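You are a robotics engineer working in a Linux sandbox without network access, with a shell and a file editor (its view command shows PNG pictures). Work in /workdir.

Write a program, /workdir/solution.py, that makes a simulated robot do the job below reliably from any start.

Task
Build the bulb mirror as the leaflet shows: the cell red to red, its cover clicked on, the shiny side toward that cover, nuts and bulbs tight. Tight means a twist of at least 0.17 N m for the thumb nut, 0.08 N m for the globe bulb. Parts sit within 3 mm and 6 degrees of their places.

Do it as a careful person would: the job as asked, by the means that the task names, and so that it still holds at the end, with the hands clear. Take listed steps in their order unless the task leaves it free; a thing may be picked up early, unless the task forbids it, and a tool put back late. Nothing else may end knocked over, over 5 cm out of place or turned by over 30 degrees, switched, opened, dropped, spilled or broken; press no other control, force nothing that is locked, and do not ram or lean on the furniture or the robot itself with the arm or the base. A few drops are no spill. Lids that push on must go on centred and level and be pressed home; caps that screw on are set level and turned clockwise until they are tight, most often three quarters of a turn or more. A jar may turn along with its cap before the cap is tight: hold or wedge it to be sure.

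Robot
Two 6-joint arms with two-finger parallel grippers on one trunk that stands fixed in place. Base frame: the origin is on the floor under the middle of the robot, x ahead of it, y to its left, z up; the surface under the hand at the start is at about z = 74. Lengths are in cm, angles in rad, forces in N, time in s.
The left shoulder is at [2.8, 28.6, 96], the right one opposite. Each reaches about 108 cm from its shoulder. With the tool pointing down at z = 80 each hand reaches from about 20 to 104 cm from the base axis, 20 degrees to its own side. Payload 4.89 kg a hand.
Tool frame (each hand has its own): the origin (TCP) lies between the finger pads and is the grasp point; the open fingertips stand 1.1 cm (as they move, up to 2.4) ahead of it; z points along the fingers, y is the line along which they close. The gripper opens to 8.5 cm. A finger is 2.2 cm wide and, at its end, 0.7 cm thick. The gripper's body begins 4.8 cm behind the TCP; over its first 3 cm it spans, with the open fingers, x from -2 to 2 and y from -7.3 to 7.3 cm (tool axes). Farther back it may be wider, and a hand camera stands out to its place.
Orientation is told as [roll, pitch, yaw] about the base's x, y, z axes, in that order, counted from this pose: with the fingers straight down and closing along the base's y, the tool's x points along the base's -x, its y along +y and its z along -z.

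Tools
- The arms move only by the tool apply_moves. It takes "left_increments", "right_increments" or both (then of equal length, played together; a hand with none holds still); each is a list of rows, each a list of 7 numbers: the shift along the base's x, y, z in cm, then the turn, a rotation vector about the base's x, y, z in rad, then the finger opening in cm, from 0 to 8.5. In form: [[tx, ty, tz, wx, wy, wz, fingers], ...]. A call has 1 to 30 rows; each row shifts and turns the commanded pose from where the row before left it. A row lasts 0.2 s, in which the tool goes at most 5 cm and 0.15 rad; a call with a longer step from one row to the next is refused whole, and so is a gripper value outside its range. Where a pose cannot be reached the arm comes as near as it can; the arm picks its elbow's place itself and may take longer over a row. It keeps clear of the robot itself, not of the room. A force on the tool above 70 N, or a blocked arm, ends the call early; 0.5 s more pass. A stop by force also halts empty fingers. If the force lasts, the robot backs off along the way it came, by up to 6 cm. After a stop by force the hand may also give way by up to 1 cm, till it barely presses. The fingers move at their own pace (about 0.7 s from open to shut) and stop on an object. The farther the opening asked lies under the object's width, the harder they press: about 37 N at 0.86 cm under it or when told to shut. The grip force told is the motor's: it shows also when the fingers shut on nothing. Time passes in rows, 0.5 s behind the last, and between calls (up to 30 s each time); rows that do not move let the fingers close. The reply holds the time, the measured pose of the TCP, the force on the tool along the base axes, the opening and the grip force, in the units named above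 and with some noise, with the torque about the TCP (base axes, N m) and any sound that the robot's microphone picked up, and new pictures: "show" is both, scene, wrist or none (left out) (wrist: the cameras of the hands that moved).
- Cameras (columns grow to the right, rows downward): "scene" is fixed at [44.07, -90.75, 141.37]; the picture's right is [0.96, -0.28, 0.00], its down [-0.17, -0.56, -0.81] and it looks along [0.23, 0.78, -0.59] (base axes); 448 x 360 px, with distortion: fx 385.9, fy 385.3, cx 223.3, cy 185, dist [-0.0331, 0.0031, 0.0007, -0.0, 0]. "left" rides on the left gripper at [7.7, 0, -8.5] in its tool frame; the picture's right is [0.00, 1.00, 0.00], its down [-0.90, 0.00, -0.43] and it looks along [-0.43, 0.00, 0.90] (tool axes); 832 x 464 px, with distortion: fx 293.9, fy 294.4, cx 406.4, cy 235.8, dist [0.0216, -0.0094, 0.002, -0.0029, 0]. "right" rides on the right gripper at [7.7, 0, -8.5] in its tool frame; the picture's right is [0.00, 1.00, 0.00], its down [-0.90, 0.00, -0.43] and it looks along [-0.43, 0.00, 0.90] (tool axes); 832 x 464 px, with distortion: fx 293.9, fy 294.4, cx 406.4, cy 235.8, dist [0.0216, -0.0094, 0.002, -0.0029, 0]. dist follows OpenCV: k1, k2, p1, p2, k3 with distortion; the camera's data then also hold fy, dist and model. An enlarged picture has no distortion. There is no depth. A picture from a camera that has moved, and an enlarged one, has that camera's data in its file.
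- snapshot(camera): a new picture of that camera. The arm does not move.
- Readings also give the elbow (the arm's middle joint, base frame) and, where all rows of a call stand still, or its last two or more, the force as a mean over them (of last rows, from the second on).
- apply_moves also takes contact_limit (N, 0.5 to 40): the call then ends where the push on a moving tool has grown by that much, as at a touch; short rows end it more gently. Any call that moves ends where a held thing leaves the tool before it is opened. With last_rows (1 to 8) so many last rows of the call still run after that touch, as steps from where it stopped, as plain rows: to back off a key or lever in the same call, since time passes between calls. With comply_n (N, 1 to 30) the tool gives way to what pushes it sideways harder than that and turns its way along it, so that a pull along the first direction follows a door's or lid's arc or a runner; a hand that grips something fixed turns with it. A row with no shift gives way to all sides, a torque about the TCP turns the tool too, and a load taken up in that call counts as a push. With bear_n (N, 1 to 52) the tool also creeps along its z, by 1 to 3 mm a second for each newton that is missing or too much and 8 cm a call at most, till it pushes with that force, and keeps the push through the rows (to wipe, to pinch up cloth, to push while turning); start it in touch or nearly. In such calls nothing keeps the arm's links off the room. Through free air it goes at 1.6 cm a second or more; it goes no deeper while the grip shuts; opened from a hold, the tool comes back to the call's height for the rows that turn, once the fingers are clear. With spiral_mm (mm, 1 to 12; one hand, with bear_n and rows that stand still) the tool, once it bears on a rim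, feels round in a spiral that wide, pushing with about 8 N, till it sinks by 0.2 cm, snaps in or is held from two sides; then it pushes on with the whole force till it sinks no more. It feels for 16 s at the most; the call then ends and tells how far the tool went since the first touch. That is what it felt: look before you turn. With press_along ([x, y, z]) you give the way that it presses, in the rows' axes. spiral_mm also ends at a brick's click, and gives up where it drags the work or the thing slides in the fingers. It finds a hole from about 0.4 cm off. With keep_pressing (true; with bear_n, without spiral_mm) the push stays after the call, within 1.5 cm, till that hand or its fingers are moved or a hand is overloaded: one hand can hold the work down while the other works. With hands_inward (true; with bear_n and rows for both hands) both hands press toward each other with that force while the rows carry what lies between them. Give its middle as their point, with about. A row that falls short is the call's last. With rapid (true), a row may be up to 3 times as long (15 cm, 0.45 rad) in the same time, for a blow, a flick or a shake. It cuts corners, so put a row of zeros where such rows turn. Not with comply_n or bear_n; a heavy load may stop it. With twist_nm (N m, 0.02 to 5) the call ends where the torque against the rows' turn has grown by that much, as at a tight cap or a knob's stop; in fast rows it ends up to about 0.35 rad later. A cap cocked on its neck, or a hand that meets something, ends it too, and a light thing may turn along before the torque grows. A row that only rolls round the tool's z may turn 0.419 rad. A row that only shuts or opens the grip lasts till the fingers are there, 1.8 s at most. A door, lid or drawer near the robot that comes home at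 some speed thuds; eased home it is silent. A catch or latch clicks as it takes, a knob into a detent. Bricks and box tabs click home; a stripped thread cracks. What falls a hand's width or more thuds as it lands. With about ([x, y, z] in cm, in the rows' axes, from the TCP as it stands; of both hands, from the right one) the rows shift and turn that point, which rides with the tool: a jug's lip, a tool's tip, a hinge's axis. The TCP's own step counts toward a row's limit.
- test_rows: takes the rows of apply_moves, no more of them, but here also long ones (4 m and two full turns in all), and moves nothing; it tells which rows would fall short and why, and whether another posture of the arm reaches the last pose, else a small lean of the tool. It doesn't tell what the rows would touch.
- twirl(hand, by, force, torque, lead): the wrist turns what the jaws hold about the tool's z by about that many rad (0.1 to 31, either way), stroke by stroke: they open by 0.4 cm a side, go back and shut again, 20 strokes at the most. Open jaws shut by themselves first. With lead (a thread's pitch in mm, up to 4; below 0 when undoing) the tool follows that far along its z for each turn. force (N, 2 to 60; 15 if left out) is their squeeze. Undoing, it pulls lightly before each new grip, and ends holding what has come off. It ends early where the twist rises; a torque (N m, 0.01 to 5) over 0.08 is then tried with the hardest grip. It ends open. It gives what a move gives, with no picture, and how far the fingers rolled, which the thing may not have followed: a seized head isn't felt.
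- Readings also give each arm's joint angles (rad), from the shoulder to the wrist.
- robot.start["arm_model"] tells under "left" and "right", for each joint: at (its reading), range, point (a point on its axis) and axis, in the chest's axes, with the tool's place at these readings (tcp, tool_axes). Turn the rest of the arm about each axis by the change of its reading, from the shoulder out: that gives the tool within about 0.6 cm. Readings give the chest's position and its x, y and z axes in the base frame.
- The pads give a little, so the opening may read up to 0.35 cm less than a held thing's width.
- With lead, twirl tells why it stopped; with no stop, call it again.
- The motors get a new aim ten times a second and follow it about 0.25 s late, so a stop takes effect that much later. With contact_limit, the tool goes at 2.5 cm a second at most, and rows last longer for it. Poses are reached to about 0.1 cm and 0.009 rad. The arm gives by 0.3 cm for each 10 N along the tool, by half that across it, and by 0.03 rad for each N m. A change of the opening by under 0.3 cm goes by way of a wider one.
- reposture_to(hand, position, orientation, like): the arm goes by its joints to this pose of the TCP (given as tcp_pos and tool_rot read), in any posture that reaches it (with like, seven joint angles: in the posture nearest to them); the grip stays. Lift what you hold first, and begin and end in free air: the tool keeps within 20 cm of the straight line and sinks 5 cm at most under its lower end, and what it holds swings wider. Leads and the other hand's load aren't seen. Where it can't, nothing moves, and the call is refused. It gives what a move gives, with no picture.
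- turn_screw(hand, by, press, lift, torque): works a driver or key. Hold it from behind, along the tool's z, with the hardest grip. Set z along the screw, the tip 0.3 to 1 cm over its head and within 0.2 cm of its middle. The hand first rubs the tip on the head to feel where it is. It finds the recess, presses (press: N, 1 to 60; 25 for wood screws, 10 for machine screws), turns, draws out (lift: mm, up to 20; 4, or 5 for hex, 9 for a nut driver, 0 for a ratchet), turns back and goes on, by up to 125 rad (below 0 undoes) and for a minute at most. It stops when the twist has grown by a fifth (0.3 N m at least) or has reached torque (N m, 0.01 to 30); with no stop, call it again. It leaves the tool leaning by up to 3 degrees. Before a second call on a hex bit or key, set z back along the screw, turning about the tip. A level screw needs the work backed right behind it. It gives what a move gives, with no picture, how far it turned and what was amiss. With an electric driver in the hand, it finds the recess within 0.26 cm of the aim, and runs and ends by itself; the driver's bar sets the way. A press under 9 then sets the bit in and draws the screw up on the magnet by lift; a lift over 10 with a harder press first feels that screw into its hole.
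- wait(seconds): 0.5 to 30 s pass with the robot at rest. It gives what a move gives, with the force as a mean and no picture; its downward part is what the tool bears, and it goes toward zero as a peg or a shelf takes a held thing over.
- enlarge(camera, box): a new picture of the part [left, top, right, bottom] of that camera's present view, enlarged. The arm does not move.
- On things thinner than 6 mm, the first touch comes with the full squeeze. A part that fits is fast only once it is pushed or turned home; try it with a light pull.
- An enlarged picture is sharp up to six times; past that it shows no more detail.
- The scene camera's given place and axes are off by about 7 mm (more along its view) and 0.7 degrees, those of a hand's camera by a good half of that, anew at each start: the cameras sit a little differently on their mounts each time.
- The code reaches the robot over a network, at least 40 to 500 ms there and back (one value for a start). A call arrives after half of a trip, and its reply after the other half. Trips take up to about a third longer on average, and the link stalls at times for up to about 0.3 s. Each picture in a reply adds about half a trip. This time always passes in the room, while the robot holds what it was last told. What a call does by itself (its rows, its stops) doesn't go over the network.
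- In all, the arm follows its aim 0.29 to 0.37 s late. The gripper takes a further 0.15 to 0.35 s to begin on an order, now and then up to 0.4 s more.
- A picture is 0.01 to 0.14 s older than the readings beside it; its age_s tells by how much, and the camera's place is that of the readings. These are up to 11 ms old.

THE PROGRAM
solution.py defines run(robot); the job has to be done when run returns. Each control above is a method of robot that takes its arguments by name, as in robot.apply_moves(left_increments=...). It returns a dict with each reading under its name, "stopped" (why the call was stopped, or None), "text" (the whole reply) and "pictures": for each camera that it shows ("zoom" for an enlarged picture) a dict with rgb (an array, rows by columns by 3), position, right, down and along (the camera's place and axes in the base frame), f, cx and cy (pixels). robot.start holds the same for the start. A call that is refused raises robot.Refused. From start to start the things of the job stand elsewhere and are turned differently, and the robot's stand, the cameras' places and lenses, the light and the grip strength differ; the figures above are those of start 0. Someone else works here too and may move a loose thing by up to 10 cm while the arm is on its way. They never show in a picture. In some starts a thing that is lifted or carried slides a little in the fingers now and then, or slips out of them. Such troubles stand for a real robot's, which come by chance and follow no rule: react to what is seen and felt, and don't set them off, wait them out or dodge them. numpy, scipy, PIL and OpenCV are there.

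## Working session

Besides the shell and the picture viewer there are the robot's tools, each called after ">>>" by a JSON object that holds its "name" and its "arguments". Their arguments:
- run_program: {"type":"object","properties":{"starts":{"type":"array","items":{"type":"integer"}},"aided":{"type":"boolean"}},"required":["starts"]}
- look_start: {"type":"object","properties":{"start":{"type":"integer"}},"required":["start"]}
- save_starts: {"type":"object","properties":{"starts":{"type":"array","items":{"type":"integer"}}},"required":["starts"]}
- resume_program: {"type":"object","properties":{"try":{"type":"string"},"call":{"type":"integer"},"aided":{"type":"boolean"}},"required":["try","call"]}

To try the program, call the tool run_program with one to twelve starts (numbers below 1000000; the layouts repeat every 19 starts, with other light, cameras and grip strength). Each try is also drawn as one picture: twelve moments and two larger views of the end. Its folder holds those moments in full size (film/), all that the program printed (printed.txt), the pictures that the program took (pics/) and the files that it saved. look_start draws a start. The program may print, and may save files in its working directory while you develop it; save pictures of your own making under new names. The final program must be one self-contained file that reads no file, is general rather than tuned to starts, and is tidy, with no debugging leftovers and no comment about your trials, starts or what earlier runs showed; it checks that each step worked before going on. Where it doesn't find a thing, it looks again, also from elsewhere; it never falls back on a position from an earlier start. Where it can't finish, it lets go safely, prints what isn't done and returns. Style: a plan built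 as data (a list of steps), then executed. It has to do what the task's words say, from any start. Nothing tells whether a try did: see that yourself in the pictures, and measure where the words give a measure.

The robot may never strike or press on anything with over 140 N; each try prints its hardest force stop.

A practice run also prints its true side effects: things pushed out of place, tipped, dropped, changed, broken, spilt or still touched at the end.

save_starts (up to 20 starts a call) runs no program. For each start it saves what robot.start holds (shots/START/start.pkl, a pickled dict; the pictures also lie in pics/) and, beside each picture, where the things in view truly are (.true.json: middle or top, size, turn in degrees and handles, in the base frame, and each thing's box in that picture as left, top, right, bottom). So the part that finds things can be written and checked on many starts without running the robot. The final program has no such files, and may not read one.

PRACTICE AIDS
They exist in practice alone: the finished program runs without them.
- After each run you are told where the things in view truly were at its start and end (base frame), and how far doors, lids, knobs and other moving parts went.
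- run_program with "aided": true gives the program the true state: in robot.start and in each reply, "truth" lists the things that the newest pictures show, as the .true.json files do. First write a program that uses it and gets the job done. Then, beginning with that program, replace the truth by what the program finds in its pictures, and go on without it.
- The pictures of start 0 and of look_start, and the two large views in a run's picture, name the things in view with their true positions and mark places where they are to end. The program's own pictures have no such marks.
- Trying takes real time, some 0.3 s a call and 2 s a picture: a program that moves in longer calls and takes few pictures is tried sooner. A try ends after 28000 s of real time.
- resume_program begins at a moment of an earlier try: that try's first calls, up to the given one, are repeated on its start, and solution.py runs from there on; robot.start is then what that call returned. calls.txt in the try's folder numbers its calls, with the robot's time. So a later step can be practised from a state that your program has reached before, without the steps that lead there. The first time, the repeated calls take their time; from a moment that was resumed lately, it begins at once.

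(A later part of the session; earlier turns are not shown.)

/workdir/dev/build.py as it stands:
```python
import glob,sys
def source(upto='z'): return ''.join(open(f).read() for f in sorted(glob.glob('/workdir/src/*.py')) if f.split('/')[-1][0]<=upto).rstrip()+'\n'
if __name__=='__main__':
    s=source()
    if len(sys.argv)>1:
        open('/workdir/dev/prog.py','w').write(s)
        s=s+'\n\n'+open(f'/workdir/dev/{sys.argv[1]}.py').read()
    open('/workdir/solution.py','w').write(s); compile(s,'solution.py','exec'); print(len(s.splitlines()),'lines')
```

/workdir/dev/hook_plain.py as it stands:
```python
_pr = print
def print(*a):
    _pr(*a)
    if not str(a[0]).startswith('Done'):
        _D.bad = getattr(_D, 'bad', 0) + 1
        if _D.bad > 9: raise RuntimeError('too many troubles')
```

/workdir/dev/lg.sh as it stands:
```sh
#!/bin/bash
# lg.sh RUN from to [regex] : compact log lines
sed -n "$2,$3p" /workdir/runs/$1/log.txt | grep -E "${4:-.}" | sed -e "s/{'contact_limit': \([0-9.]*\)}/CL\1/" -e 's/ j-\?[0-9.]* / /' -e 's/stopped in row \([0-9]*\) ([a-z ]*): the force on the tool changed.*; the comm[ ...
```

```bash
cd /workdir; sed -n '1,/^def level_poses/p' src/d_vision.py
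```

```text
# ---------------------------------------------------------------- pictures
# Ranges of log(red / green), log(blue / green) and log(green), all relative to the table top.
COLOURS = {
    "table": ((-0.06, 0.05), (-0.06, 0.07), (-1.0, 0.6)),
    "tray": ((-0.08, 0.06), (0.11, 0.32), (-1.0, 0.6)),
    "ground": ((-0.08, 0.06), (-0.06, 0.32), (-1.3, 0.6)),
    "white": ((0.07, 0.18), (0.05, 0.14), (0.05, 2.0)),
    "paper": ((0.07, 0.22), (0.03, 0.15), (-0.4, 2.0)),
    "cream": ((0.08, 0.18), (-0.02, 0.075), (-0.2, 2.0)),
    "milky": ((0.07, 0.18), (-0.02, 0.12), (-0.2, 2.0)),
    "pink": ((0.21, 0.6), (0.09, 0.27), (-1.8, 1.0)),
    "teal": ((-2.5, -0.2), (0.0, 0.35), (-1.3, 0.5)),
    "red": ((0.55, 4.0), (-0.05, 0.45), (-3.0, 0.3)),
    "brass": ((0.05, 0.6), (-1.8, -0.13), (-1.5, 1.0)),
    "copper": ((0.2, 0.7), (-0.15, 0.09), (-1.6, 0.6)),
    "dark": ((0.05, 0.35), (0.03, 0.25), (-3.0, -0.4)),
    "shiny": ((-3.0, 4.0), (-3.0, 3.0), (-0.45, 2.0)),
}
SOFTNESS = (0.04, 0.04, 0.25)


def tones(image):
    logs = np.log(cv2.GaussianBlur(image, (0, 0), 0.8) + 6)
    return np.stack([logs[..., 0] - logs[..., 1], logs[..., 2] - logs[..., 1], logs[..., 1]], -1)


@dataclass
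class Camera:
    """What is learnt about a hand's camera: how it really sits, and how it sees the table's colour."""
    correction: np.ndarray = field(default_factory=lambda: np.eye(4))
    table_tone: np.ndarray = field(default_factory=lambda: np.zeros(3))

    def balance(self, views):
        ground = lattice(np.arange(45, 90, 1.5), np.arange(-55, 55, 1.5), [TABLE])
        seen = np.vstack([view.sample(tones(view.image), ground)[view.sees(ground)] for view in views])
        guesses = seen[::len(seen) // 200 + 1]
        like = norm(seen[None, :, :2] - guesses[:, None, :2]) < 0.03
        self.table_tone = np.median(seen[like[like.sum(1).argmax()]], 0)


class View:
    """A picture, its camera's place, and the parts of the robot that may be in it."""

    def __init__(self, picture, camera, robot):
        left, _, right = np.linalg.svd(np.array([picture["right"], picture["down"], picture["along"]], float).T)
        self.told, self.camera, self.robot = frame(picture["position"], left @ right), camera, robot
        self.focal = np.array([picture["f"], picture.get("fy", picture["f"])], float)
        self.centre = np.array([picture["cx"], picture["cy"]], float) - 0.5
        self.distortion = picture.get("dist")
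        self.rgb = picture["rgb"]
        self.size = np.array(self.rgb.shape[1::-1])
        self.cache = {}

    @property
    def pose(self):
        return self.told @ self.camera.correction

    @property
    def eye(self):
        return self.pose[:3, 3]

    @property
    def image(self):
        return self.level(0)

    def level(self, halvings):
        if halvings not in self.cache:
            self.cache[halvings] = cv2.pyrDown(self.level(halvings - 1)) if halvings else self.rgb.astype(np.float32)
        return self.cache[halvings]

    def project(self, points):
        pose = self.pose
        local = (points - pose[:3, 3]) @ pose[:3, :3]
        flat = local[..., :2] / np.maximum(local[..., 2:], 0.05)
        if self.distortion is not None:
            k1, k2, p1, p2, k3 = self.distortion
            x, y, square = flat[..., 0], flat[..., 1], np.minimum((flat * flat).sum(-1), 4)
            gain = 1 + square * (k1 + square * (k2 + square * k3))
            flat = np.stack([x * gain + 2 * p1 * x * y + p2 * (square + 2 * x * x),
                             y * gain + 2 * p2 * x * y + p1 * (square + 2 * y * y)], -1)
        return flat * self.focal + self.centre

    def frames(self, pixels, margin=0):
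        return ((pixels >= margin) & (pixels <= self.size - 1 - margin)).all(-1)

    def index(self, pixels):
        whole = np.clip(pixels + 0.5, 0, self.size - 1).astype(int)
        return whole[..., 1], whole[..., 0]

    def sample(self, image, points):
        return image[self.index(self.project(points))]

    def sees(self, points):
        return self.frames(self.project(points)) & ~self.robot.hides(points, self.eye, 0.1)

    def colour(self, name):
        """How well each pixel fits a colour, from 0 to 255."""
        if name not in self.cache:
            low, high = np.array(COLOURS[name], np.float32).T
            tone = tones(self.image) - self.camera.table_tone.astype(np.float32)
            inside = (np.minimum(tone - low, high - tone) / np.float32(SOFTNESS)).min(-1)
            self.cache[name] = (255 * np.clip(0.5 + inside, 0, 1)).astype(np.uint8)
        return self.cache[name]

    def free_of(self, solids):
        """The pixels that none of the solids covers."""
        pixels = lattice(np.arange(0, self.size[0], 4), np.arange(0, self.size[1], 4))
        ends = carry(self.pose, 70 * np.c_[(pixels - self.centre) / self.focal, np.ones(len(pixels))])
        covered = np.concatenate([solids.hides(part, self.eye, 0.25) for part in np.array_split(ends, 26)])
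        coarse = covered.reshape(-1, (self.size[1] + 3) // 4).T
        return ~np.kron(coarse, np.ones((4, 4), bool))[:self.size[1], :self.size[0]]

    def forget(self):
        self.cache.clear()


def visible_edges(view, things, others):
    """The things' edges that show in a view, past each other, the other things and the robot."""
    eye, found = view.eye, []
    for thing in things:
        points, ways, out, outer = thing.kind.model.outline(carry(inverse(thing.pose), eye))
        axes = thing.pose[:3, :3].T
        found.append((carry(thing.pose, points), ways @ axes, out @ axes, outer))
    columns = [np.concatenate(column) for column in zip(*found)]
    keep = np.flatnonzero(view.frames(view.project(columns[0]), 5))
    for solids, grow in ((view.robot, 0.12), (solids_of(things), -0.03), (others, 0.06)):
        keep = keep[~solids.hides(columns[0][keep], eye, grow)]
    return [column[keep] for column in columns]


@dataclass
class Edges:
    """Model edges in one view, and how far outward of them (cm) the picture's edges lie."""
    points: np.ndarray
    out: np.ndarray
    outer: np.ndarray
    miss: np.ndarray
    found: np.ndarray
    pixel: float

    def slopes(self, pivot):
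        """How the edges move outward with a shift and a turn in the pivot's axes."""
        axes = pivot[:3, :3]
        return np.hstack([self.out @ axes, np.cross(self.points - pivot[:3, 3], self.out) @ axes])

    @property
    def weight(self):
        return min(1, 40 / (len(self.miss) + 1)) / (0.015 ** 2 + (0.5 * self.pixel) ** 2)

    @property
    def matched(self):
        return self.found & (np.abs(self.miss) < 0.03 + 1.1 * self.pixel)


def measure_edges(view, things, others, reach, by_hue=False):
    """Looks for an edge in the picture, or in its hue alone, across each model edge, up to reach cm to either side."""
    points, ways, out, outer = visible_edges(view, things, others)
    if len(points) < 5:
        return Edges(points[:0], out[:0], outer[:0], np.zeros(0), np.zeros(0, bool), 1.0)
    pixels = view.project(points)
    along = unit(view.project(points + 0.01 * ways) - pixels)
    across = along[:, ::-1] * [1, -1]
    scale = ((view.project(points + 0.01 * out) - pixels) * across).sum(1) / 0.01
    across, scale = across * np.sign(scale)[:, None], np.maximum(np.abs(scale), 1)
    span = max(2.5, reach * np.median(scale))
    halvings = int(np.clip(np.ceil(np.log2(span / 9)), 0, 3))
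    span /= 2 ** halvings
    steps = np.arange(-np.ceil(span) - 3, np.ceil(span) + 3.1, 0.5)
    line = pixels[:, None] / 2 ** halvings + steps[:, None] * across[:, None]
    profile = sum(cv2.remap(view.level(halvings), (line + side * along[:, None]).astype(np.float32), None, cv2.INTER_CUBIC,
                            borderMode=cv2.BORDER_REPLICATE) for side in (-1.5, 0, 1.5)) / 3
    if by_hue:
        profile = 500 * (profile + 10) / (profile + 10).sum(2, keepdims=True)
    slope = 2 * norm(gaussian_filter1d(profile, 1.7, axis=1, order=1))
    inner = slope[:, 1:-1]
    peaks = (inner > slope[:, :-2]) & (inner >= slope[:, 2:]) & (np.abs(steps[1:-1]) <= span) & (inner > 3.5)
    best = (peaks * np.sqrt(inner) * np.exp(-0.5 * (steps[1:-1] / (0.7 * span)) ** 2)).argmax(1) + 1
    before, top, after = (slope[np.arange(len(best)), best + k] for k in (-1, 0, 1))
    place = steps[best] + np.clip(0.25 * (before - after) / np.minimum(before - 2 * top + after, -1e-6), -0.25, 0.25)
    return Edges(points, out, outer, place * 2 ** halvings / scale, peaks.any(1), 1 / np.median(scale))


def robust_step(measured, slopes, spread, so_far, reach):
    """The change that best lays the model edges on the measured ones, given how far it may spread.

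    Each picture may also show its silhouettes a little fat or thin."""
    count = len(spread)
    slopes = np.vstack([np.hstack([part, np.outer(edges.outer, np.arange(len(measured)) == k)])
                        for k, (edges, part) in enumerate(zip(measured, slopes))])
    miss = np.concatenate([edges.miss for edges in measured])
    weight = np.concatenate([edges.weight * edges.found for edges in measured])
    width = np.concatenate([np.full(len(edges.miss), max(0.25 * reach, 0.8 * edges.pixel)) for edges in measured])
    prior = 1 / np.r_[spread, [0.01 + 0.3 * edges.pixel for edges in measured]] ** 2
    so_far, step = np.r_[so_far, np.zeros(len(measured))], np.zeros(len(prior))
    for _ in range(6):
        trusted = slopes.T * (weight / (1 + ((miss - slopes @ step) / width) ** 2))
        step = np.linalg.solve(trusted @ slopes + np.diag(prior), trusted @ miss - prior * so_far)
    return step[:count]


def edge_tally(things, views, others):
    """How many of the things' visible edges the pictures bear out, and how many there are; sharp views count more."""
    measured = [measure_edges(view, things, others, 0.1) for view in views]
    return sum(np.array([edges.matched.sum(), len(edges.miss)]) * min(1, 0.04 / edges.pixel) for edges in measured)


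def colour_share(things, views, others):
    """How well the things' colours show where they should."""
    votes = []
    for view, thing in product(views, things):
        model = thing.kind.model
        points, normals = carry(thing.pose, model.spots[:, :3]), model.spots[:, 3:] @ thing.pose[:3, :3].T
        shown = view.sees(points) & (~normals.any(1) | ((normals * unit(view.eye - points)).sum(1) > 0.15))
        for solids in (others, solids_of(other for other in things if other is not thing)):
            shown &= ~solids.hides(points, view.eye, -0.1)
        for name in set(model.colours[shown]):
            votes += list(view.sample(view.colour(name), points[shown & (model.colours == name)]) / 255)
    return (sum(votes) + 0.5) / (len(votes) + 1)


@dataclass
class Fit:
    change: np.ndarray
    matched: float = 0.0
    shown: float = 0.0
    colour: float = 0.0

    @property
    def edges(self):
        return self.matched / (self.shown + 3)

    @property
    def score(self):
        return self.edges + 0.4 * self.colour

    @property
    def good(self):
        return self.edges > 0.5 and self.colour > 0.35


def ranked(readings):
    """(fit, ...) readings in the order of how much they explain; the first is given the benefit of the doubt."""
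    most = max((reading[0].shown for reading in readings), default=0) + 1
    merit = [(1.7 * found.matched - found.shown) / most + 0.6 * found.colour + 0.03 * (k == 0)
             for k, (found, *_) in enumerate(readings)]
    return [readings[k] for k in np.argsort(merit)[::-1]]


def fit(things, views, others, pivot, spread, reach=0.4, tries=1):
    """Finds the rigid change that lays the things' edges on the pictures.

    spread tells how far they may shift and turn in the pivot's axes. The tries begin by hue and by brightness
    in turn; from the third on, they start elsewhere in the spread."""
    dice, best = np.random.default_rng(0), None
    for attempt in range(tries):
        state, now = dice.normal(size=6) * spread * (attempt > 1), reach
        for shrink in (1, 0.7, 0.6, 0.6, 0.6, 1):
            now = max(0.08, now * shrink)
            there = pivot @ twist(state)
            measured = [measure_edges(view, moved(things, there @ inverse(pivot)), others, now, now > 0.25 and attempt % 2 == 0)
                        for view in views]
            for edges in measured if now > 0.25 else ():
                edges.found &= edges.outer | ~edges.outer.any()
            slopes = [edges.slopes(frame(there[:3, 3], pivot[:3, :3])) for edges in measured]
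            step = robust_step(measured, slopes, spread, state, now)
            state = np.r_[state[:3] + step[:3], rotvec(rot(step[3:]) @ rot(state[3:]))]
        change = pivot @ twist(state) @ inverse(pivot)
        placed = moved(things, change)
        found = Fit(change, *edge_tally(placed, views, others), colour_share(placed, views, others))
        if best is None or found.score > best.score + 0.01:
            best = found
        if best.edges > 0.8 and best.good:
            break
    return best


ON_TABLE = np.array([0.5, 0.5, 0.003, 3e-4, 3e-4, 0.04])
LOOSE = np.array([0.4, 0.4, 0.4, 0.12, 0.12, 0.2])
LEVEL = np.array([1, 1, 1, 0.01, 0.01, 1])
MOUNTING = np.array([0.3, 0.3, 0.6, 0.008, 0.008, 0.008])


def calibrate(foot, views, others, reaches):
    """Adjusts the foot's place and the cameras' mountings together, till all views agree."""
    cameras = list({id(view.camera): view.camera for view in views}.values())
    for reach in reaches:
        pivot = frame(foot.pose[:3, 3])
        measured = [measure_edges(view, [foot], others, reach) for view in views]
        slopes = [np.hstack([edges.slopes(pivot)] + [-edges.slopes(view.pose) * (view.camera is camera) for camera in cameras])
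                  for view, edges in zip(views, measured)]
        so_far = np.concatenate([np.zeros(6)] + [np.r_[c.correction[:3, 3], rotvec(c.correction)] for c in cameras])
        spread = np.concatenate([ON_TABLE * [1, 1, 0.01, 0.01, 0.01, 1]] + [MOUNTING] * len(cameras))
        step = robust_step(measured, slopes, spread, so_far, reach).reshape(-1, 6)
        foot.pose = pivot @ twist(step[0]) @ inverse(pivot) @ foot.pose
        for camera, change in zip(cameras, step[1:]):
            camera.correction = camera.correction @ twist(change)


class Atlas:
    """Maps of where, at any height over a stretch of the table, the views agree on a colour."""

    def __init__(self, views, low, high, step=0.5):
        self.views, self.step = views, step
        self.xs, self.ys = (np.arange(low[k], high[k], step) for k in (0, 1))
        self.grid = np.stack(np.meshgrid(self.xs, self.ys, [0], indexing="ij"), -1)[:, :, 0]
        self.clear = [view.free_of(view.robot) for view in views]
        self.pixels, self.covers = {}, {}

    def unexplained(self, colour, known):
        """For each view, the pixels whose colour is not that of a known thing."""
        masks = list(self.clear)
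        for thing in known:
            if thing.kind in (LEAFLET, PANEL) or colour in thing.kind.model.colours or (
                    colour in ("cream", "paper") and "white" in thing.kind.model.colours):
                if thing not in self.covers:
                    self.covers[thing] = [view.free_of(solids_of([thing])) for view in self.views]
                masks = [mask & free for mask, free in zip(masks, self.covers[thing])]
        return masks

    def layer(self, colour, height, masks):
        if height not in self.pixels:
            spots = [view.project(self.grid + height * EZ) for view in self.views]
            self.pixels[height] = [(np.ravel_multi_index(view.index(at), view.size[::-1]).astype(np.int32), view.frames(at))
                                   for view, at in zip(self.views, spots)]
        votes, voters = np.zeros(self.grid.shape[:2], np.float32), 0.3
        for view, mask, (index, framed) in zip(self.views, masks, self.pixels[height]):
            counts = framed & mask.ravel()[index]
            votes, voters = votes + counts * view.colour(colour).ravel()[index].astype(np.float32), voters + counts
        return (votes / voters / 255).astype(np.float32)

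    def search(self, things, known, turns, count, apart=2.0):
        """The best places for things that stand together around the origin, as (score, shift and turn)."""
        points = np.vstack([carry(thing.pose, thing.kind.model.spots[:, :3]) for thing in things])
        colours = np.concatenate([thing.kind.model.colours for thing in things])
        facing = np.concatenate([thing.kind.model.spots[:, 3:] @ thing.pose[2, :3] for thing in things]) > -0.5
        points, colours = points[facing], colours[facing]
        if "ground" not in colours:
            skin = things[0].skin()
            skin = skin[skin[:, 2] < points[:, 2].max() + 2]
            margin = 0.4 + 0.15 * np.ptp(skin[:, 2])
            low, high = skin.min(0) - margin, skin.max(0) + margin
            around = circle(20) / np.abs(circle(20)).max(1, keepdims=True) * (high - low) / 2 + (low + high) / 2
            around[:, 2] = np.percentile(points[:, 2], 90)
            points, colours = np.vstack([points, around]), np.append(colours, ["ground"] * len(around))
        shares = np.where(colours == "ground", 1 / (colours == "ground").sum(), 1 / (colours != "ground").sum())
        masks = {name: self.unexplained(name, known) for name in set(colours)}
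        keys = [(name, round(height / 0.7) * 0.7) for name, height in zip(colours, points[:, 2])]
        border = int(norm(points[:, :2]).max() / self.step) + 2
        layers = {key: np.pad(self.layer(*key, masks[key[0]]), border) for key in set(keys)}
        rows, columns = self.grid.shape[:2]
        best, best_turn = np.zeros((rows, columns), np.float32), np.zeros((rows, columns))
        for turn in turns:
            cells = border + np.round(carry(turned(EZ, turn), points)[:, :2] / self.step).astype(int)
            inside, outside = np.zeros((2, rows, columns), np.float32)
            for key, share, (i, j) in zip(keys, shares.astype(np.float32), cells):
                total = outside if key[0] == "ground" else inside
                total += share * layers[key][i:i + rows, j:j + columns]
            score = inside * (0.1 + 0.9 * outside)
            best_turn[score > best] = turn
            best = np.maximum(best, score)
        found = []
        for _ in range(count):
            i, j = np.unravel_index(best.argmax(), best.shape)
            found.append((float(best[i, j]), frame(self.grid[i, j]) @ turned(EZ, best_turn[i, j])))
            best[norm(self.grid - self.grid[i, j]) < apart] = 0
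        return found


def lying(kind, rest, floor):
    """The pose of a thing that lies in a given way at a given height, with its middle over the origin."""
    thing = Thing(kind, rest)
    lowest = 0 if kind is LEAFLET else thing.skin()[:, 2].min()
    return shifted(rest, [-thing.middle[0], -thing.middle[1], floor - lowest])


def level_poses(kind, pose, others, fallen):
```

```bash
cd /workdir; cp dev/hook_plain.py dev/hook.py; rm -rf tmp/src_v21; cp -r src tmp/src_v21; export OMP_NUM_THREADS=1 OPENBLAS_NUM_THREADS=1; python dev/build.py dbg; cd dev; timeout 400 python fake.py 9 | grep -v grasp; df -h /workdir | tail -1; du -sh ../runs
```

```text
2308 lines
===== 9 15
  !! room right -0.28 [43.26  4.97 91.71] ['regrip', 'pinch', 'grip', 'rest']
  !! room left -0.29 [61.98 -2.07 91.71] ['regrip', 'pinch', 'grip', 'rest']
end t=1153 calls 605 pics 179 cpu 124
/dev/vda        252G  8.6G   73G  11% /
7.0G	../runs
```

>>> {"name": "run_program", "arguments": {"starts": [52,53,54,55,56,57,58,59,60,61,62,66], "aided": true}}

```text
start 52: the program ran to its end; ended at 1593 s after 675 calls; force stops 0; side effects: none; picture: runs/026_start52/film.png
truly, at the start (base frame, cm): mirror foot middle [55.5, -8.0, 82.2], turned -90.0 degrees; grooved post middle [57.7, 29.2, 80.0], turned 178.0 degrees; grooved post middle [57.1, 15.3, 80.0], turned 178.0 degrees; mirror panel middle [64.8, 21.9, 79.9], turned -92.0 degrees; light bar middle [42.6, 6.5, 76.0], turned -72.0 degrees; battery cell middle [46.9, -30.0, 75.4], turned -90.0 degrees; battery cover middle [52.8, -41.6, 75.7], turned 116.0 degrees; thumb nut middle [65.9, -49.0, 74.9], turned 151.0 degrees; thumb nut middle [46.4, -15.9, 74.6], turned -43.0 degrees; globe bulb middle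 [65.9, -5.4, 76.2], turned 116.0 degrees; globe bulb middle [51.5, -50.7, 76.2], turned 20.0 degrees; globe bulb middle [68.7, -37.2, 76.2], turned 98.0 degrees; bulb tray middle [53.5, -36.0, 75.0], turned -90.0 degrees; frame tray middle [55.6, 22.3, 75.7], turned -92.0 degrees; mirror leaflet middle [80.7, -3.6, 87.3], turned -89.0 degrees
truly, at the end (base frame, cm): mirror foot middle [55.2, -8.2, 82.2], turned -91.0 degrees; grooved post middle [57.3, 1.5, 81.7], turned -88.0 degrees; grooved post middle [57.1, -18.1, 81.7], turned 89.0 degrees; mirror panel middle [57.2, -8.3, 81.6], turned -91.0 degrees; light bar middle [57.1, -8.2, 88.8], turned -91.0 degrees; battery cover middle [52.8, -8.2, 77.5], turned 89.0 degrees; thumb nut middle [57.1, -18.2, 89.6], turned 156.0 degrees; thumb nut middle [57.3, 1.8, 89.6], turned -35.0 degrees; globe bulb middle [57.1, -8.2, 91.3], turned 122.0 degrees; globe bulb middle [57.2, -3.0, 91.3], turned 115.0 degrees; globe bulb middle [57.1, -13.4, 91.3], turned 160.0 degrees; bulb tray middle [53.5, -36.0, 75.0], turned -90.0 degrees; frame tray middle [55.6, 22.3, 75.7], turned -92.0 degrees
[258] At the first nut: the fingers did not close on the nut as they should.
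[353] The nut is looked for anew.
calls 675 robot 1593s real 2668s cpu 323s built 12

start 53: the program ran to its end; ended at 1489 s after 653 calls; force stops 0; side effects: none; picture: runs/026_start53/film.png
truly, at the start (base frame, cm): mirror foot middle [49.5, -6.2, 82.2], turned -174.0 degrees; grooved post middle [49.0, 27.6, 80.0], turned -163.0 degrees; grooved post middle [53.1, 14.2, 80.0], turned -163.0 degrees; mirror panel middle [58.1, 23.1, 79.9], turned -73.0 degrees; light bar middle [40.8, 12.8, 76.4], turned -83.0 degrees; battery cell middle [41.9, -30.0, 75.4], turned -90.0 degrees; battery cover middle [56.0, -43.6, 75.7], turned -87.0 degrees; thumb nut middle [36.9, -19.3, 74.6], turned 127.0 degrees; thumb nut middle [64.2, -52.0, 74.6], turned 120.0 degrees; globe bulb middle [47.7, -18.0, 76.2], turned -133.0 degrees; globe bulb middle [65.4, -38.2, 76.2], turned 91.0 degrees; globe bulb middle [34.4, -30.4, 76.2], turned -58.0 degrees; frame tray middle [49.3, 20.4, 75.7], turned -73.0 degrees; mirror leaflet middle [76.0, -8.0, 87.3], turned -90.0 degrees; bulb tray middle [48.5, -36.0, 75.0], turned -90.0 degrees
truly, at the end (base frame, cm): mirror foot middle [48.9, -7.1, 82.2], turned -179.0 degrees; grooved post middle [58.7, -8.9, 81.7], turned -179.0 degrees; grooved post middle [39.1, -9.2, 81.7], turned 1.0 degrees; mirror panel middle [48.8, -9.1, 81.6], turned -180.0 degrees; light bar middle [48.9, -9.0, 88.8], turned -179.0 degrees; battery cell middle [48.9, -4.7, 77.3], turned -179.0 degrees; battery cover middle [48.9, -4.7, 77.5], turned 1.0 degrees; thumb nut middle [39.0, -9.2, 89.6], turned 94.0 degrees; thumb nut middle [59.0, -8.9, 89.6], turned 141.0 degrees; globe bulb middle [48.9, -9.0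, 91.3], turned -116.0 degrees; globe bulb middle [54.1, -9.0, 91.3], turned 125.0 degrees; globe bulb middle [43.7, -9.1, 91.3], turned -24.0 degrees; bulb tray middle [48.5, -36.0, 75.0], turned -90.0 degrees; frame tray middle [49.3, 20.4, 75.7], turned -73.0 degrees
calls 653 robot 1488s real 2540s cpu 252s built 12

start 54: the program ran to its end; ended at 1473 s after 647 calls; force stops 0; side effects: none; picture: runs/026_start54/film.png
truly, at the start (base frame, cm): mirror foot middle [59.1, 9.1, 82.2], turned 55.0 degrees; grooved post middle [55.9, 44.1, 80.0], turned 172.0 degrees; grooved post middle [54.1, 30.2, 80.0], turned 172.0 degrees; mirror panel middle [62.3, 36.2, 79.9], turned -98.0 degrees; light bar middle [38.7, 41.2, 75.6], turned -103.0 degrees; battery cell middle [47.4, -13.6, 75.4], turned -88.0 degrees; battery cover middle [47.6, -25.1, 75.7], turned -88.0 degrees; thumb nut middle [50.4, -34.0, 74.6], turned 118.0 degrees; thumb nut middle [64.8, -10.5, 75.2], turned -25.0 degrees; globe bulb middle [37.6, -6.5, 76.2], turned -114.0 degrees; globe bulb middle [42.3, 11.1, 76.2], turned 31.0 degrees; globe bulb middle [73.7, -19.7, 76.2], turned -10.0 degrees; frame tray middle [53.2, 37.4, 75.7], turned -98.0 degrees; bulb tray middle [54.3, -19.4, 75.0], turned -88.0 degrees; mirror leaflet middle [81.0, 7.0, 87.3], turned -90.0 degrees
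truly, at the end (base frame, cm): mirror foot middle [58.8, 9.1, 82.2], turned 55.0 degrees; grooved post middle [51.5, 2.3, 81.7], turned 55.0 degrees; grooved post middle [62.9, 18.3, 81.7], turned -125.0 degrees; mirror panel middle [57.2, 10.3, 81.6], turned 55.0 degrees; light bar middle [57.2, 10.3, 88.8], turned -125.0 degrees; battery cell middle [60.8, 7.7, 77.3], turned 55.0 degrees; battery cover middle [60.8, 7.7, 77.5], turned -125.0 degrees; thumb nut middle [51.4, 2.1, 89.6], turned 101.0 degrees; thumb nut middle [62.9, 18.4, 89.6], turned -28.0 degrees; globe bulb middle [60.2, 14.5, 91.3], turned -103.0 degrees; globe bulb middle [57.2, 10.3, 91.3], turned 46.0 degrees; globe bulb middle [54.2, 6.0, 91.3], turned 21.0 degrees; frame tray middle [53.2, 37.4, 75.7], turned -98.0 degrees; bulb tray middle [54.3, -19.4, 75.0], turned -88.0 degrees
[448] At the middle bulb: the right arm was stopped on its way.
calls 647 robot 1473s real 2459s cpu 249s built 12

start 55: the program ran to its end; ended at 1446 s after 632 calls; force stops 0; side effects: none; picture: runs/026_start55/film.png
truly, at the start (base frame, cm): mirror foot middle [53.4, -15.9, 82.2], turned 177.0 degrees; grooved post middle [54.7, 28.8, 80.0], turned -179.0 degrees; grooved post middle [55.0, 14.8, 80.0], turned -179.0 degrees; mirror panel middle [62.3, 21.9, 79.9], turned -89.0 degrees; light bar middle [43.5, 18.5, 76.7], turned 67.0 degrees; battery cell middle [48.0, -30.6, 75.4], turned -91.0 degrees; battery cover middle [48.4, -40.1, 75.7], turned 39.0 degrees; thumb nut middle [65.2, -7.1, 74.6], turned -179.0 degrees; thumb nut middle [43.7, -31.6, 75.2], turned -172.0 degrees; globe bulb middle [38.0, -35.7, 76.2], turned -72.0 degrees; globe bulb middle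 [64.3, -43.3, 76.7], turned 66.0 degrees; globe bulb middle [66.9, -54.7, 76.2], turned 95.0 degrees; mirror leaflet middle [80.9, 1.3, 87.3], turned -88.0 degrees; bulb tray middle [54.6, -36.6, 75.0], turned -91.0 degrees; frame tray middle [53.1, 21.7, 75.7], turned -89.0 degrees
truly, at the end (base frame, cm): mirror foot middle [53.3, -16.3, 82.2], turned 177.0 degrees; grooved post middle [62.9, -18.9, 81.7], turned 176.0 degrees; grooved post middle [43.4, -17.6, 81.7], turned -4.0 degrees; mirror panel middle [53.1, -18.2, 81.6], turned 176.0 degrees; light bar middle [53.2, -18.3, 88.8], turned -3.0 degrees; battery cell middle [53.4, -13.9, 77.3], turned 176.0 degrees; battery cover middle [53.4, -13.9, 77.5], turned -3.0 degrees; thumb nut middle [63.1, -18.9, 89.6], turned 153.0 degrees; thumb nut middle [43.2, -17.7, 89.6], turned -162.0 degrees; globe bulb middle [53.2, -18.3, 91.3], turned -41.0 degrees; globe bulb middle [48.0, -18.0, 91.3], turned 101.0 degrees; globe bulb middle [58.4, -18.6, 91.3], turned 143.0 degrees; bulb tray middle [54.6, -36.6, 75.0], turned -91.0 degrees; frame tray middle [53.1, 21.7, 75.7], turned -89.0 degrees
calls 632 robot 1446s real 2466s cpu 257s built 12

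start 56: the program ran to its end; ended at 238 s after 100 calls; force stops 0; side effects: none; picture: runs/026_start56/film.png
truly, at the start (base frame, cm): mirror foot middle [64.6, -7.3, 82.2], turned -82.0 degrees; grooved post middle [67.4, 29.9, 80.0], turned 178.0 degrees; grooved post middle [67.1, 15.9, 80.0], turned 178.0 degrees; mirror panel middle [74.7, 22.7, 79.9], turned -92.0 degrees; light bar middle [62.3, 27.0, 76.6], turned 92.0 degrees; battery cell middle [58.7, -28.7, 75.4], turned -95.0 degrees; battery cover middle [47.9, -33.6, 75.2], turned -98.0 degrees; thumb nut middle [54.3, -15.5, 74.6], turned 37.0 degrees; thumb nut middle [57.0, -47.8, 74.9], turned 167.0 degrees; globe bulb middle [53.7, -8.0, 76.2], turned 115.0 degrees; globe bulb middle [48.2, -7.4, 76.2], turned -85.0 degrees; globe bulb middle [75.4, -10.4, 76.2], turned 1.0 degrees; frame tray middle [65.5, 23.0, 75.7], turned -92.0 degrees; bulb tray middle [64.8, -35.3, 75.0], turned -95.0 degrees; mirror leaflet middle [90.2, -8.3, 87.3], turned -93.0 degrees
truly, at the end (base frame, cm): mirror foot middle [64.5, -7.3, 82.2], turned -82.0 degrees; grooved post middle [67.4, 29.9, 80.0], turned 178.0 degrees; grooved post middle [67.1, 15.9, 80.0], turned 178.0 degrees; mirror panel middle [74.7, 22.7, 79.9], turned -92.0 degrees; light bar middle [62.3, 27.0, 76.6], turned 92.0 degrees; battery cell middle [62.2, -7.6, 77.4], turned -82.0 degrees; battery cover middle [47.9, -33.6, 75.2], turned -98.0 degrees; thumb nut middle [54.3, -15.5, 74.6], turned 37.0 degrees; thumb nut middle [57.0, -47.8, 74.9], turned 167.0 degrees; globe bulb middle [53.7, -8.0, 76.2], turned 115.0 degrees; globe bulb middle [48.2, -7.4, 76.2], turned -85.0 degrees; globe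 bulb middle [75.4, -10.4, 76.2], turned 1.0 degrees; bulb tray middle [64.8, -35.3, 75.0], turned -95.0 degrees; frame tray middle [65.5, 23.0, 75.7], turned -92.0 degrees
[84] At the cover: the right arm was stopped on its way.
[86] At the cover: the right arm was stopped on its way.
[88] At the cover: the right arm was stopped on its way.
[90] At the cover: the right arm was stopped on its way.
[92] At the cover: the right arm was stopped on its way.
[94] At the cover: the right arm was stopped on its way.
[96] At the cover: the right arm was stopped on its way.
[98] At the cover: the right arm was stopped on its way.
[98] Stopped: the cover did not succeed. Not done: the cover; the first post, groove inward; the second post, groove inward; the panel, shiny side to the cover; the light bar; the first nut; the second nut
calls 100 robot 238s real 564s cpu 85s built 2

start 57: the program ran to its end; ended at 1724 s after 729 calls; force stops 0; side effects: none; picture: runs/026_start57/film.png
truly, at the start (base frame, cm): mirror foot middle [78.2, -7.2, 82.2], turned -81.0 degrees; grooved post middle [70.4, 29.6, 80.0], turned 176.0 degrees; grooved post middle [69.4, 15.6, 80.0], turned 176.0 degrees; mirror panel middle [77.3, 22.0, 79.9], turned -94.0 degrees; light bar middle [73.8, 38.4, 76.0], turned 7.0 degrees; battery cell middle [61.9, -30.0, 75.4], turned -90.0 degrees; battery cover middle [67.3, -42.9, 75.7], turned 64.0 degrees; thumb nut middle [83.5, -23.7, 74.6], turned -27.0 degrees; thumb nut middle [53.7, -39.6, 74.6], turned -7.0 degrees; globe bulb middle [62.1, -3.0, 76.2], turned -156.0 degrees; globe bulb middle [63.2, -15.2, 76.2], turned -21.0 degrees; globe bulb middle [78.5, -54.1, 76.2], turned 57.0 degrees; frame tray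 middle [68.1, 22.7, 75.7], turned -94.0 degrees; bulb tray middle [68.5, -36.0, 75.0], turned -90.0 degrees
truly, at the end (base frame, cm): mirror foot middle [78.1, -7.1, 82.2], turned -82.0 degrees; grooved post middle [78.7, 2.9, 81.7], turned -82.0 degrees; grooved post middle [81.5, -16.5, 81.7], turned 97.0 degrees; mirror panel middle [80.1, -6.7, 81.6], turned -82.0 degrees; light bar middle [80.1, -6.9, 88.8], turned -82.0 degrees; battery cover middle [75.8, -7.5, 77.5], turned 98.0 degrees; thumb nut middle [81.5, -16.8, 89.6], turned -45.0 degrees; thumb nut middle [78.7, 3.0, 89.6], turned 24.0 degrees; globe bulb middle [80.1, -6.9, 91.3], turned -157.0 degrees; globe bulb middle [80.8, -12.0, 91.3], turned 37.0 degrees; globe bulb middle [79.4, -1.7, 91.3], turned 148.0 degrees; bulb tray middle [68.5, -36.0, 75.0], turned -90.0 degrees; frame tray middle [68.1, 22.7, 75.7], turned -94.0 degrees
[152] The post stopped 14.7 cm short of its seat.
[181] The post stopped 14.7 cm short of its seat.
[249] At the panel, shiny side to the cover: the panel is not where it was.
[420] At the second nut: the nut is not in the fingers any more.
calls 729 robot 1724s real 2852s cpu 350s built 12

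start 58: the program ran to its end; ended at 1400 s after 664 calls; force stops 0; side effects: none; picture: runs/026_start58/film.png
truly, at the start (base frame, cm): mirror foot middle [64.8, 2.1, 82.2], turned -154.0 degrees; grooved post middle [71.8, 34.2, 80.0], turned -177.0 degrees; grooved post middle [72.5, 20.3, 80.0], turned -177.0 degrees; mirror panel middle [79.5, 27.6, 79.9], turned -87.0 degrees; light bar middle [59.9, 27.1, 76.7], turned -63.0 degrees; battery cell middle [63.2, -18.2, 75.4], turned -85.0 degrees; battery cover middle [52.6, -22.1, 75.2], turned 111.0 degrees; thumb nut middle [53.6, -36.6, 74.6], turned -124.0 degrees; thumb nut middle [60.4, -26.6, 75.1], turned -99.0 degrees; globe bulb middle [59.7, -36.4, 77.1], turned -20.0 degrees; globe bulb middle [75.2, -13.6, 76.7], turned -4.0 degrees; globe bulb middle [81.6, 0.1, 76.2], turned -92.0 degrees; frame tray middle [70.4, 27.2, 75.7], turned -87.0 degrees; bulb tray middle [70.3, -23.6, 75.0], turned -85.0 degrees
truly, at the end (base frame, cm): mirror foot middle [64.8, 2.6, 82.2], turned -155.0 degrees; grooved post middle [74.6, 5.0, 81.7], turned -155.0 degrees; grooved post middle [56.9, -3.4, 81.7], turned 26.0 degrees; mirror panel middle [65.8, 0.8, 81.6], turned -155.0 degrees; light bar middle [65.8, 0.7, 88.8], turned -155.0 degrees; battery cell middle [63.8, 4.7, 77.3], turned -155.0 degrees; battery cover middle [63.8, 4.7, 77.5], turned -155.0 degrees; thumb nut middle [74.7, 5.0, 89.6], turned -109.0 degrees; thumb nut middle [56.6, -3.5, 89.6], turned -95.0 degrees; globe bulb middle [70.5, 3.0, 91.3], turned -17.0 degrees; globe bulb middle [61.1, -1.5, 91.3], turned -48.0 degrees; globe bulb middle [65.8, 0.7, 91.3], turned -77.0 degrees; frame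 tray middle [70.5, 27.2, 75.7], turned -87.0 degrees
[185] At the panel, shiny side to the cover: the panel is not where it was.
calls 664 robot 1400s real 2550s cpu 270s built 12

start 59: the program ran to its end; ended at 1349 s after 652 calls; force stops 0; side effects: none; picture: runs/026_start59/film.png
truly, at the start (base frame, cm): mirror foot middle [60.5, 7.0, 82.2], turned -90.0 degrees; grooved post middle [62.9, 44.7, 80.0], turned 176.0 degrees; grooved post middle [62.0, 30.7, 80.0], turned 176.0 degrees; mirror panel middle [69.8, 37.3, 79.9], turned -94.0 degrees; light bar middle [50.7, 35.5, 76.7], turned -90.0 degrees; battery cell middle [53.0, -17.8, 75.4], turned -96.0 degrees; battery cover middle [46.7, -3.6, 75.2], turned -29.0 degrees; thumb nut middle [68.7, -12.2, 74.9], turned 70.0 degrees; thumb nut middle [61.8, -7.5, 74.6], turned 84.0 degrees; globe bulb middle [51.2, 8.9, 76.2], turned -116.0 degrees; globe bulb middle [67.7, -20.7, 76.7], turned -86.0 degrees; globe bulb middle [68.8, -1.3, 76.2], turned -175.0 degrees; frame tray middle [60.7, 37.8, 75.7], turned -94.0 degrees; bulb tray middle [59.0, -24.4, 75.0], turned -96.0 degrees; mirror leaflet middle [84.7, 4.8, 87.3], turned -90.0 degrees
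truly, at the end (base frame, cm): mirror foot middle [60.6, 7.1, 82.2], turned -90.0 degrees; grooved post middle [62.6, 17.0, 81.7], turned -89.0 degrees; grooved post middle [62.7, -2.7, 81.7], turned 89.0 degrees; mirror panel middle [62.6, 7.1, 81.6], turned -90.0 degrees; light bar middle [62.7, 7.1, 88.8], turned -90.0 degrees; battery cell middle [58.2, 7.1, 77.3], turned -90.0 degrees; battery cover middle [58.2, 7.1, 77.5], turned -90.0 degrees; thumb nut middle [62.6, 17.1, 89.6], turned 62.0 degrees; thumb nut middle [62.7, -2.9, 89.6], turned 60.0 degrees; globe bulb middle [62.7, 1.9, 91.3], turned -155.0 degrees; globe bulb middle [62.7, 12.3, 91.3], turned -24.0 degrees; globe bulb middle [62.7, 7.1, 91.3], turned -156.0 degrees; frame tray middle [60.7, 37.8, 75.7], turned -94.0 degrees; bulb tray middle [59.0, -24.4, 75.0], turned -96.0 degrees
calls 652 robot 1349s real 2388s cpu 260s built 12

start 60: the program ran to its end; ended at 1791 s after 760 calls; force stops 0; side effects: none; picture: runs/026_start60/film.png
truly, at the start (base frame, cm): mirror foot middle [56.1, -10.3, 82.2], turned 94.0 degrees; grooved post middle [52.0, 28.8, 80.0], turned 172.0 degrees; grooved post middle [50.2, 14.9, 80.0], turned 172.0 degrees; mirror panel middle [58.4, 20.9, 79.9], turned -98.0 degrees; light bar middle [38.2, 13.5, 76.7], turned 69.0 degrees; battery cell middle [41.9, -30.0, 75.4], turned -90.0 degrees; battery cover middle [45.4, -53.8, 75.2], turned -87.0 degrees; thumb nut middle [58.9, -33.4, 75.1], turned 12.0 degrees; thumb nut middle [39.4, -50.8, 74.6], turned -177.0 degrees; globe bulb middle [31.6, -16.8, 76.2], turned -176.0 degrees; globe bulb middle [78.0, -35.9, 76.2], turned 173.0 degrees; globe bulb middle [64.1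, -42.1, 76.2], turned 110.0 degrees; bulb tray middle [48.5, -36.0, 75.0], turned -90.0 degrees; mirror leaflet middle [75.4, -4.9, 87.3], turned -92.0 degrees; frame tray middle [49.3, 22.1, 75.7], turned -98.0 degrees
truly, at the end (base frame, cm): mirror foot middle [54.2, -8.2, 82.2], turned 78.0 degrees; grooved post middle [50.1, -17.3, 81.7], turned 76.0 degrees; grooved post middle [54.3, 1.8, 81.7], turned -101.0 degrees; mirror panel middle [52.3, -7.7, 81.6], turned 78.0 degrees; light bar middle [52.2, -7.8, 88.8], turned 78.0 degrees; battery cover middle [56.5, -8.7, 77.5], turned -102.0 degrees; thumb nut middle [54.3, 2.0, 89.6], turned 9.0 degrees; thumb nut middle [50.1, -17.5, 89.6], turned 177.0 degrees; globe bulb middle [52.2, -7.8, 91.3], turned -155.0 degrees; globe bulb middle [51.1, -12.9, 91.3], turned -135.0 degrees; globe bulb middle [53.3, -2.7, 91.3], turned 176.0 degrees; bulb tray middle [48.5, -36.0, 75.0], turned -90.0 degrees; frame tray middle [49.3, 22.1, 75.7], turned -98.0 degrees
[96] At the cover: the fingers did not close on the cover as they should.
[99] The cover is looked for anew.
[637] At the second bulb: the foot was not where it had been.
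[638] The bulb is looked for anew.
calls 760 robot 1791s real 2990s cpu 463s built 12

start 61: the program ran to its end; ended at 1556 s after 670 calls; force stops 0; side effects: none; picture: runs/026_start61/film.png
truly, at the start (base frame, cm): mirror foot middle [61.2, 1.8, 82.2], turned -93.0 degrees; grooved post middle [60.1, 35.7, 80.0], turned 176.0 degrees; grooved post middle [59.1, 21.7, 80.0], turned 176.0 degrees; mirror panel middle [67.0, 28.2, 79.9], turned -94.0 degrees; light bar middle [46.7, 21.2, 76.7], turned 59.0 degrees; battery cell middle [51.9, -20.0, 75.4], turned -90.0 degrees; battery cover middle [54.3, -30.3, 75.7], turned 123.0 degrees; thumb nut middle [52.0, -7.0, 74.6], turned 7.0 degrees; thumb nut middle [66.7, -29.6, 75.1], turned 169.0 degrees; globe bulb middle [47.3, 0.9, 76.2], turned -65.0 degrees; globe bulb middle [63.1, -24.2, 76.7], turned -77.0 degrees; globe bulb middle [71.5, -16.2, 76.2], turned 100.0 degrees; bulb tray middle [58.5, -26.0, 75.0], turned -90.0 degrees; frame tray middle [57.8, 28.8, 75.7], turned -94.0 degrees; mirror leaflet middle [85.8, -1.3, 87.3], turned -86.0 degrees
truly, at the end (base frame, cm): mirror foot middle [61.2, 1.8, 82.2], turned -92.0 degrees; grooved post middle [63.6, 11.5, 81.7], turned -92.0 degrees; grooved post middle [62.8, -8.0, 81.7], turned 87.0 degrees; mirror panel middle [63.2, 1.8, 81.6], turned -92.0 degrees; light bar middle [63.3, 1.6, 88.8], turned 88.0 degrees; battery cell middle [58.8, 1.9, 77.3], turned -92.0 degrees; battery cover middle [58.8, 1.9, 77.5], turned 88.0 degrees; thumb nut middle [62.8, -8.3, 89.6], turned -4.0 degrees; thumb nut middle [63.6, 11.7, 89.6], turned 178.0 degrees; globe bulb middle [63.3, 1.6, 91.3], turned -105.0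 degrees; globe bulb middle [63.5, 6.8, 91.3], turned -15.0 degrees; globe bulb middle [63.0, -3.5, 91.3], turned 135.0 degrees; frame tray middle [57.9, 28.8, 75.7], turned -94.0 degrees; bulb tray middle [58.6, -26.0, 75.0], turned -90.0 degrees
calls 670 robot 1556s real 2600s cpu 280s built 12

start 62: the program ran to its end; ended at 2003 s after 902 calls; force stops 0; side effects: none; picture: runs/026_start62/film.png
truly, at the start (base frame, cm): mirror foot middle [56.6, 5.8, 82.2], turned -95.0 degrees; grooved post middle [57.3, 41.8, 80.0], turned 176.0 degrees; grooved post middle [56.4, 27.8, 80.0], turned 176.0 degrees; mirror panel middle [64.2, 34.3, 79.9], turned -94.0 degrees; light bar middle [41.8, 28.7, 76.4], turned -65.0 degrees; battery cell middle [46.9, -15.0, 75.4], turned -90.0 degrees; battery cover middle [67.4, -8.4, 75.2], turned -78.0 degrees; thumb nut middle [39.4, -21.4, 74.6], turned 12.0 degrees; thumb nut middle [46.6, 5.7, 74.6], turned 4.0 degrees; globe bulb middle [58.0, -19.6, 76.7], turned 172.0 degrees; globe bulb middle [39.9, -3.9, 76.2], turned -172.0 degrees; globe bulb middle [73.8, -20.9, 76.2], turned -146.0 degrees; frame tray middle [55.0, 34.9, 75.7], turned -94.0 degrees; bulb tray middle [53.5, -21.0, 75.0], turned -90.0 degrees; mirror leaflet middle [81.0, 7.0, 87.3], turned -90.0 degrees
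truly, at the end (base frame, cm): mirror foot middle [56.9, 5.9, 82.2], turned -93.0 degrees; grooved post middle [59.5, 15.7, 81.7], turned -93.0 degrees; grooved post middle [58.4, -3.9, 81.7], turned 84.0 degrees; mirror panel middle [59.0, 5.9, 81.6], turned -93.0 degrees; light bar middle [58.9, 5.8, 88.8], turned -93.0 degrees; battery cover middle [54.5, 6.1, 77.5], turned -93.0 degrees; thumb nut middle [59.5, 15.8, 89.6], turned 18.0 degrees; thumb nut middle [58.3, -4.2, 89.6], turned -27.0 degrees; globe bulb middle [58.6, 0.6, 91.3], turned -142.0 degrees; globe bulb middle [58.9, 5.8, 91.3], turned -169.0 degrees; globe bulb middle [59.2, 11.0, 91.3], turned -99.0 degrees; frame tray middle [55.0, 34.9, 75.7], turned -94.0 degrees; bulb tray middle [53.6, -21.0, 75.0], turned -90.0 degrees
[46] At the first look: the pictures of the foot do not agree with each other.
solution.py:2276: RuntimeWarning: invalid value encountered in divide
  _log(f"  CAL{k}", _err(foot), [(h.camera.correction[:3, 3], rotvec(h.camera.correction) * 100) for h in _D.b.hands], np.array([np.divide(*edge_tally([foot], [v], others)) for v in views]))
[92] At the first look: the pictures of the foot do not agree with each other.
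[138] At the first look: the pictures of the foot do not agree with each other.
[184] At the first look: the pictures of the foot do not agree with each other.
[238] At the cell, red end to the red plate: the fingers met something on the way to the cell.
[504] The nut stopped 1.0 cm short of its seat.
calls 902 robot 2002s real 3505s cpu 713s built 12

start 66: the program ran to its end; ended at 1593 s after 636 calls; force stops 0; side effects: none; picture: runs/026_start66/film.png
truly, at the start (base frame, cm): mirror foot middle [53.7, 3.3, 82.2], turned 159.0 degrees; grooved post middle [62.3, 44.6, 80.0], turned -180.0 degrees; grooved post middle [62.4, 30.6, 80.0], turned -180.0 degrees; mirror panel middle [69.7, 37.6, 79.9], turned -90.0 degrees; light bar middle [61.7, 17.3, 75.6], turned -167.0 degrees; battery cell middle [51.9, -15.0, 75.4], turned -90.0 degrees; battery cover middle [57.8, -23.4, 75.7], turned -30.0 degrees; thumb nut middle [71.2, 9.4, 74.6], turned 34.0 degrees; thumb nut middle [42.9, -22.0, 74.6], turned -151.0 degrees; globe bulb middle [76.1, -20.9, 76.2], turned -87.0 degrees; globe bulb middle [57.1, -30.6, 76.7], turned 23.0 degrees; globe bulb middle [58.6, -38.6, 76.2], turned 176.0 degrees; bulb tray middle [58.5, -21.0, 75.0], turned -90.0 degrees; frame tray middle [60.5, 37.6, 75.7], turned -90.0 degrees; mirror leaflet middle [86.3, 10.9, 87.3], turned -92.0 degrees
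truly, at the end (base frame, cm): mirror foot middle [53.5, 3.2, 82.2], turned 159.0 degrees; grooved post middle [61.9, -2.2, 81.7], turned 158.0 degrees; grooved post middle [43.7, 4.9, 81.7], turned -21.0 degrees; mirror panel middle [52.8, 1.4, 81.6], turned 159.0 degrees; light bar middle [52.8, 1.4, 88.8], turned 159.0 degrees; battery cell middle [54.4, 5.5, 77.3], turned 159.0 degrees; battery cover middle [54.3, 5.5, 77.5], turned -21.0 degrees; thumb nut middle [62.1, -2.2, 89.6], turned 0.0 degrees; thumb nut middle [43.4, 5.0, 89.6], turned -166.0 degrees; globe bulb middle [47.9, 3.3, 91.3], turned -88.0 degrees; globe bulb middle [52.8, 1.4, 91.3], turned 68.0 degrees; globe bulb middle [57.6, -0.5, 91.3], turned 175.0 degrees; frame tray middle [60.5, 37.6, 75.7], turned -90.0 degrees; bulb tray middle [58.5, -21.0, 75.0], turned -90.0 degrees
calls 636 robot 1593s real 2571s cpu 274s built 12
```

```bash
cd /workdir; n=$(grep -n "stopped on its way" runs/026_start56/log.txt | head -1 | cut -d: -f1); dev/lg.sh 026_start56 $((n-6)) $((n+12)) . 200; echo; n=$(grep -n "stopped on its way" runs/026_start54/log.txt | head -1 | cut -d: -f1); dev/lg.sh 026_start54 $((n-4)) $((n+3)) . 200; grep -E "^(84|86) " runs/026_start56/calls.txt | cut -c1-600
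```

```text
80 t193 r 3r  [62.06,-7.39,84.55] e0.04/0.000 F[-0.7,-0.6,0.8] M[0.04,-0.03,0.0] w8.5/0.0 inspect>vantage>grip  
81 t199 r 24r  [52.04,-40.66,86.85] e0.31/0.002 F[0.7,-0.6,-0.6] M[0.02,-0.01,0.0] w8.5/0.1 vantage>travel>follow  
82 r enlarge [341,136,479,255] choose_part>inspect>look
  FIT42 cover 1v e0.78(176) c0.90 moved 0.11/1.2 at [ 47.9  -33.54  75.31] yaw 81.9 tilt 0.2 TRUE d[ 0.   -0.06 -0.11] yaw -98.0 tilt 0 inspect>best_reading>fit
83 t206 r 25r  [32.85,-47.43,95.83] e1.99/0.233 F[-0.1,0.2,-0.2] M[-0.01,0.01,-0.01] w8.5/0.1 vantage>travel>follow  
84 t207 r 0r {'seconds': 1} [32.84,-47.41,95.86] e1.98/0.233 F[0.0,0.8,0.5] M[-0.01,-0.02,0.0] w8.5/0.1 vantage>travel>follow  
### At the cover: the right arm was stopped on its way.
85 t209 r 4r  [32.84,-47.41,95.86] e1.98/0.233 F[0.1,1.1,-0.2] M[-0.03,0.04,0.0] w8.5/0.1 vantage>travel>follow  
86 t210 r 0r {'seconds': 1} [32.84,-47.42,95.86] e1.98/0.233 F[0.1,-0.3,0.2] M[0.03,0.0,-0.02] w8.5/0.1 vantage>travel>follow  
### At the cover: the right arm was stopped on its way.
87 t212 r 4r  [32.84,-47.42,95.86] e1.98/0.233 F[0.3,-0.3,-0.2] M[-0.01,0.0,-0.02] w8.5/0.2 vantage>travel>follow  
88 t214 r 0r {'seconds': 1} [32.84,-47.42,95.86] e1.98/0.233 F[0.1,0.5,-0.3] M[0.02,0.02,0.01] w8.5/0.0 vantage>travel>follow  
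### At the cover: the right arm was stopped on its way.
89 t215 r 4r  [32.84,-47.42,95.86] e1.98/0.233 F[0.0,-0.5,-0.2] M[0.0,-0.01,0.0] w8.5/0.0 vantage>travel>follow  
90 t217 r 0r {'seconds': 1} [32.84,-47.41,95.85] e1.98/0.233 F[0.7,-1.1,-0.4] M[0.0,-0.02,-0.04] w8.5/0.0 vantage>travel>follow  
### At the cover: the right arm was stopped on its way.
91 t218 r 4r  [32.84,-47.42,95.86] e1.98/0.233 F[-0.2,0.1,0.6] M[0.05,0.01,0.02] w8.5/0.0 vantage>travel>follow  
92 t220 r 0r {'seconds': 1} [32.84,-47.42,95.86] e1.98/0.233 F[0.7,0.2,-0.9] M[0.04,0.01,0.02] w8.5/0.0 vantage>travel>follow  
### At the cover: the right arm was stopped on its way.

445 l enlarge [329,238,468,358] insert>measure_load>look
446 t1016 r 3r  [47.81,-42.51,107.96] e0.09/0.010 F[-0.3,-0.4,0.0] M[0.01,0.0,0.0] w8.51/0.1 measure_load>vantage>grip  
447 t1022 r 13r  [65.39,-2.13,117.28] e0.94/0.006 F[0.6,0.0,0.1] M[0.01,-0.03,-0.02] w8.51/0.1 vantage>travel>follow  
448 t1024 r 0r {'seconds': 1} [65.4,-2.16,117.28] e0.92/0.005 F[-0.7,-0.2,-0.5] M[-0.01,-0.02,0.0] w8.51/0.0 vantage>travel>follow  
### At the middle bulb: the right arm was stopped on its way.
449 t1025 l 3r  [57.16,10.23,97.42] e0.19/0.004 F[0.4,-0.5,0.4] M[-0.01,-0.02,0.0] w2.78/15.8 carry_over>travel>follow  
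450 l enlarge [329,238,468,358] insert>measure_load>look
451 t1030 r 3r  [64.69,-2.79,116.63] e0.17/0.005 F[-0.1,-0.8,0.3] M[0.04,-0.01,-0.02] w8.51/0.1 vantage>travel>follow  
84 207.3 s wait
86 210.4 s wait
```

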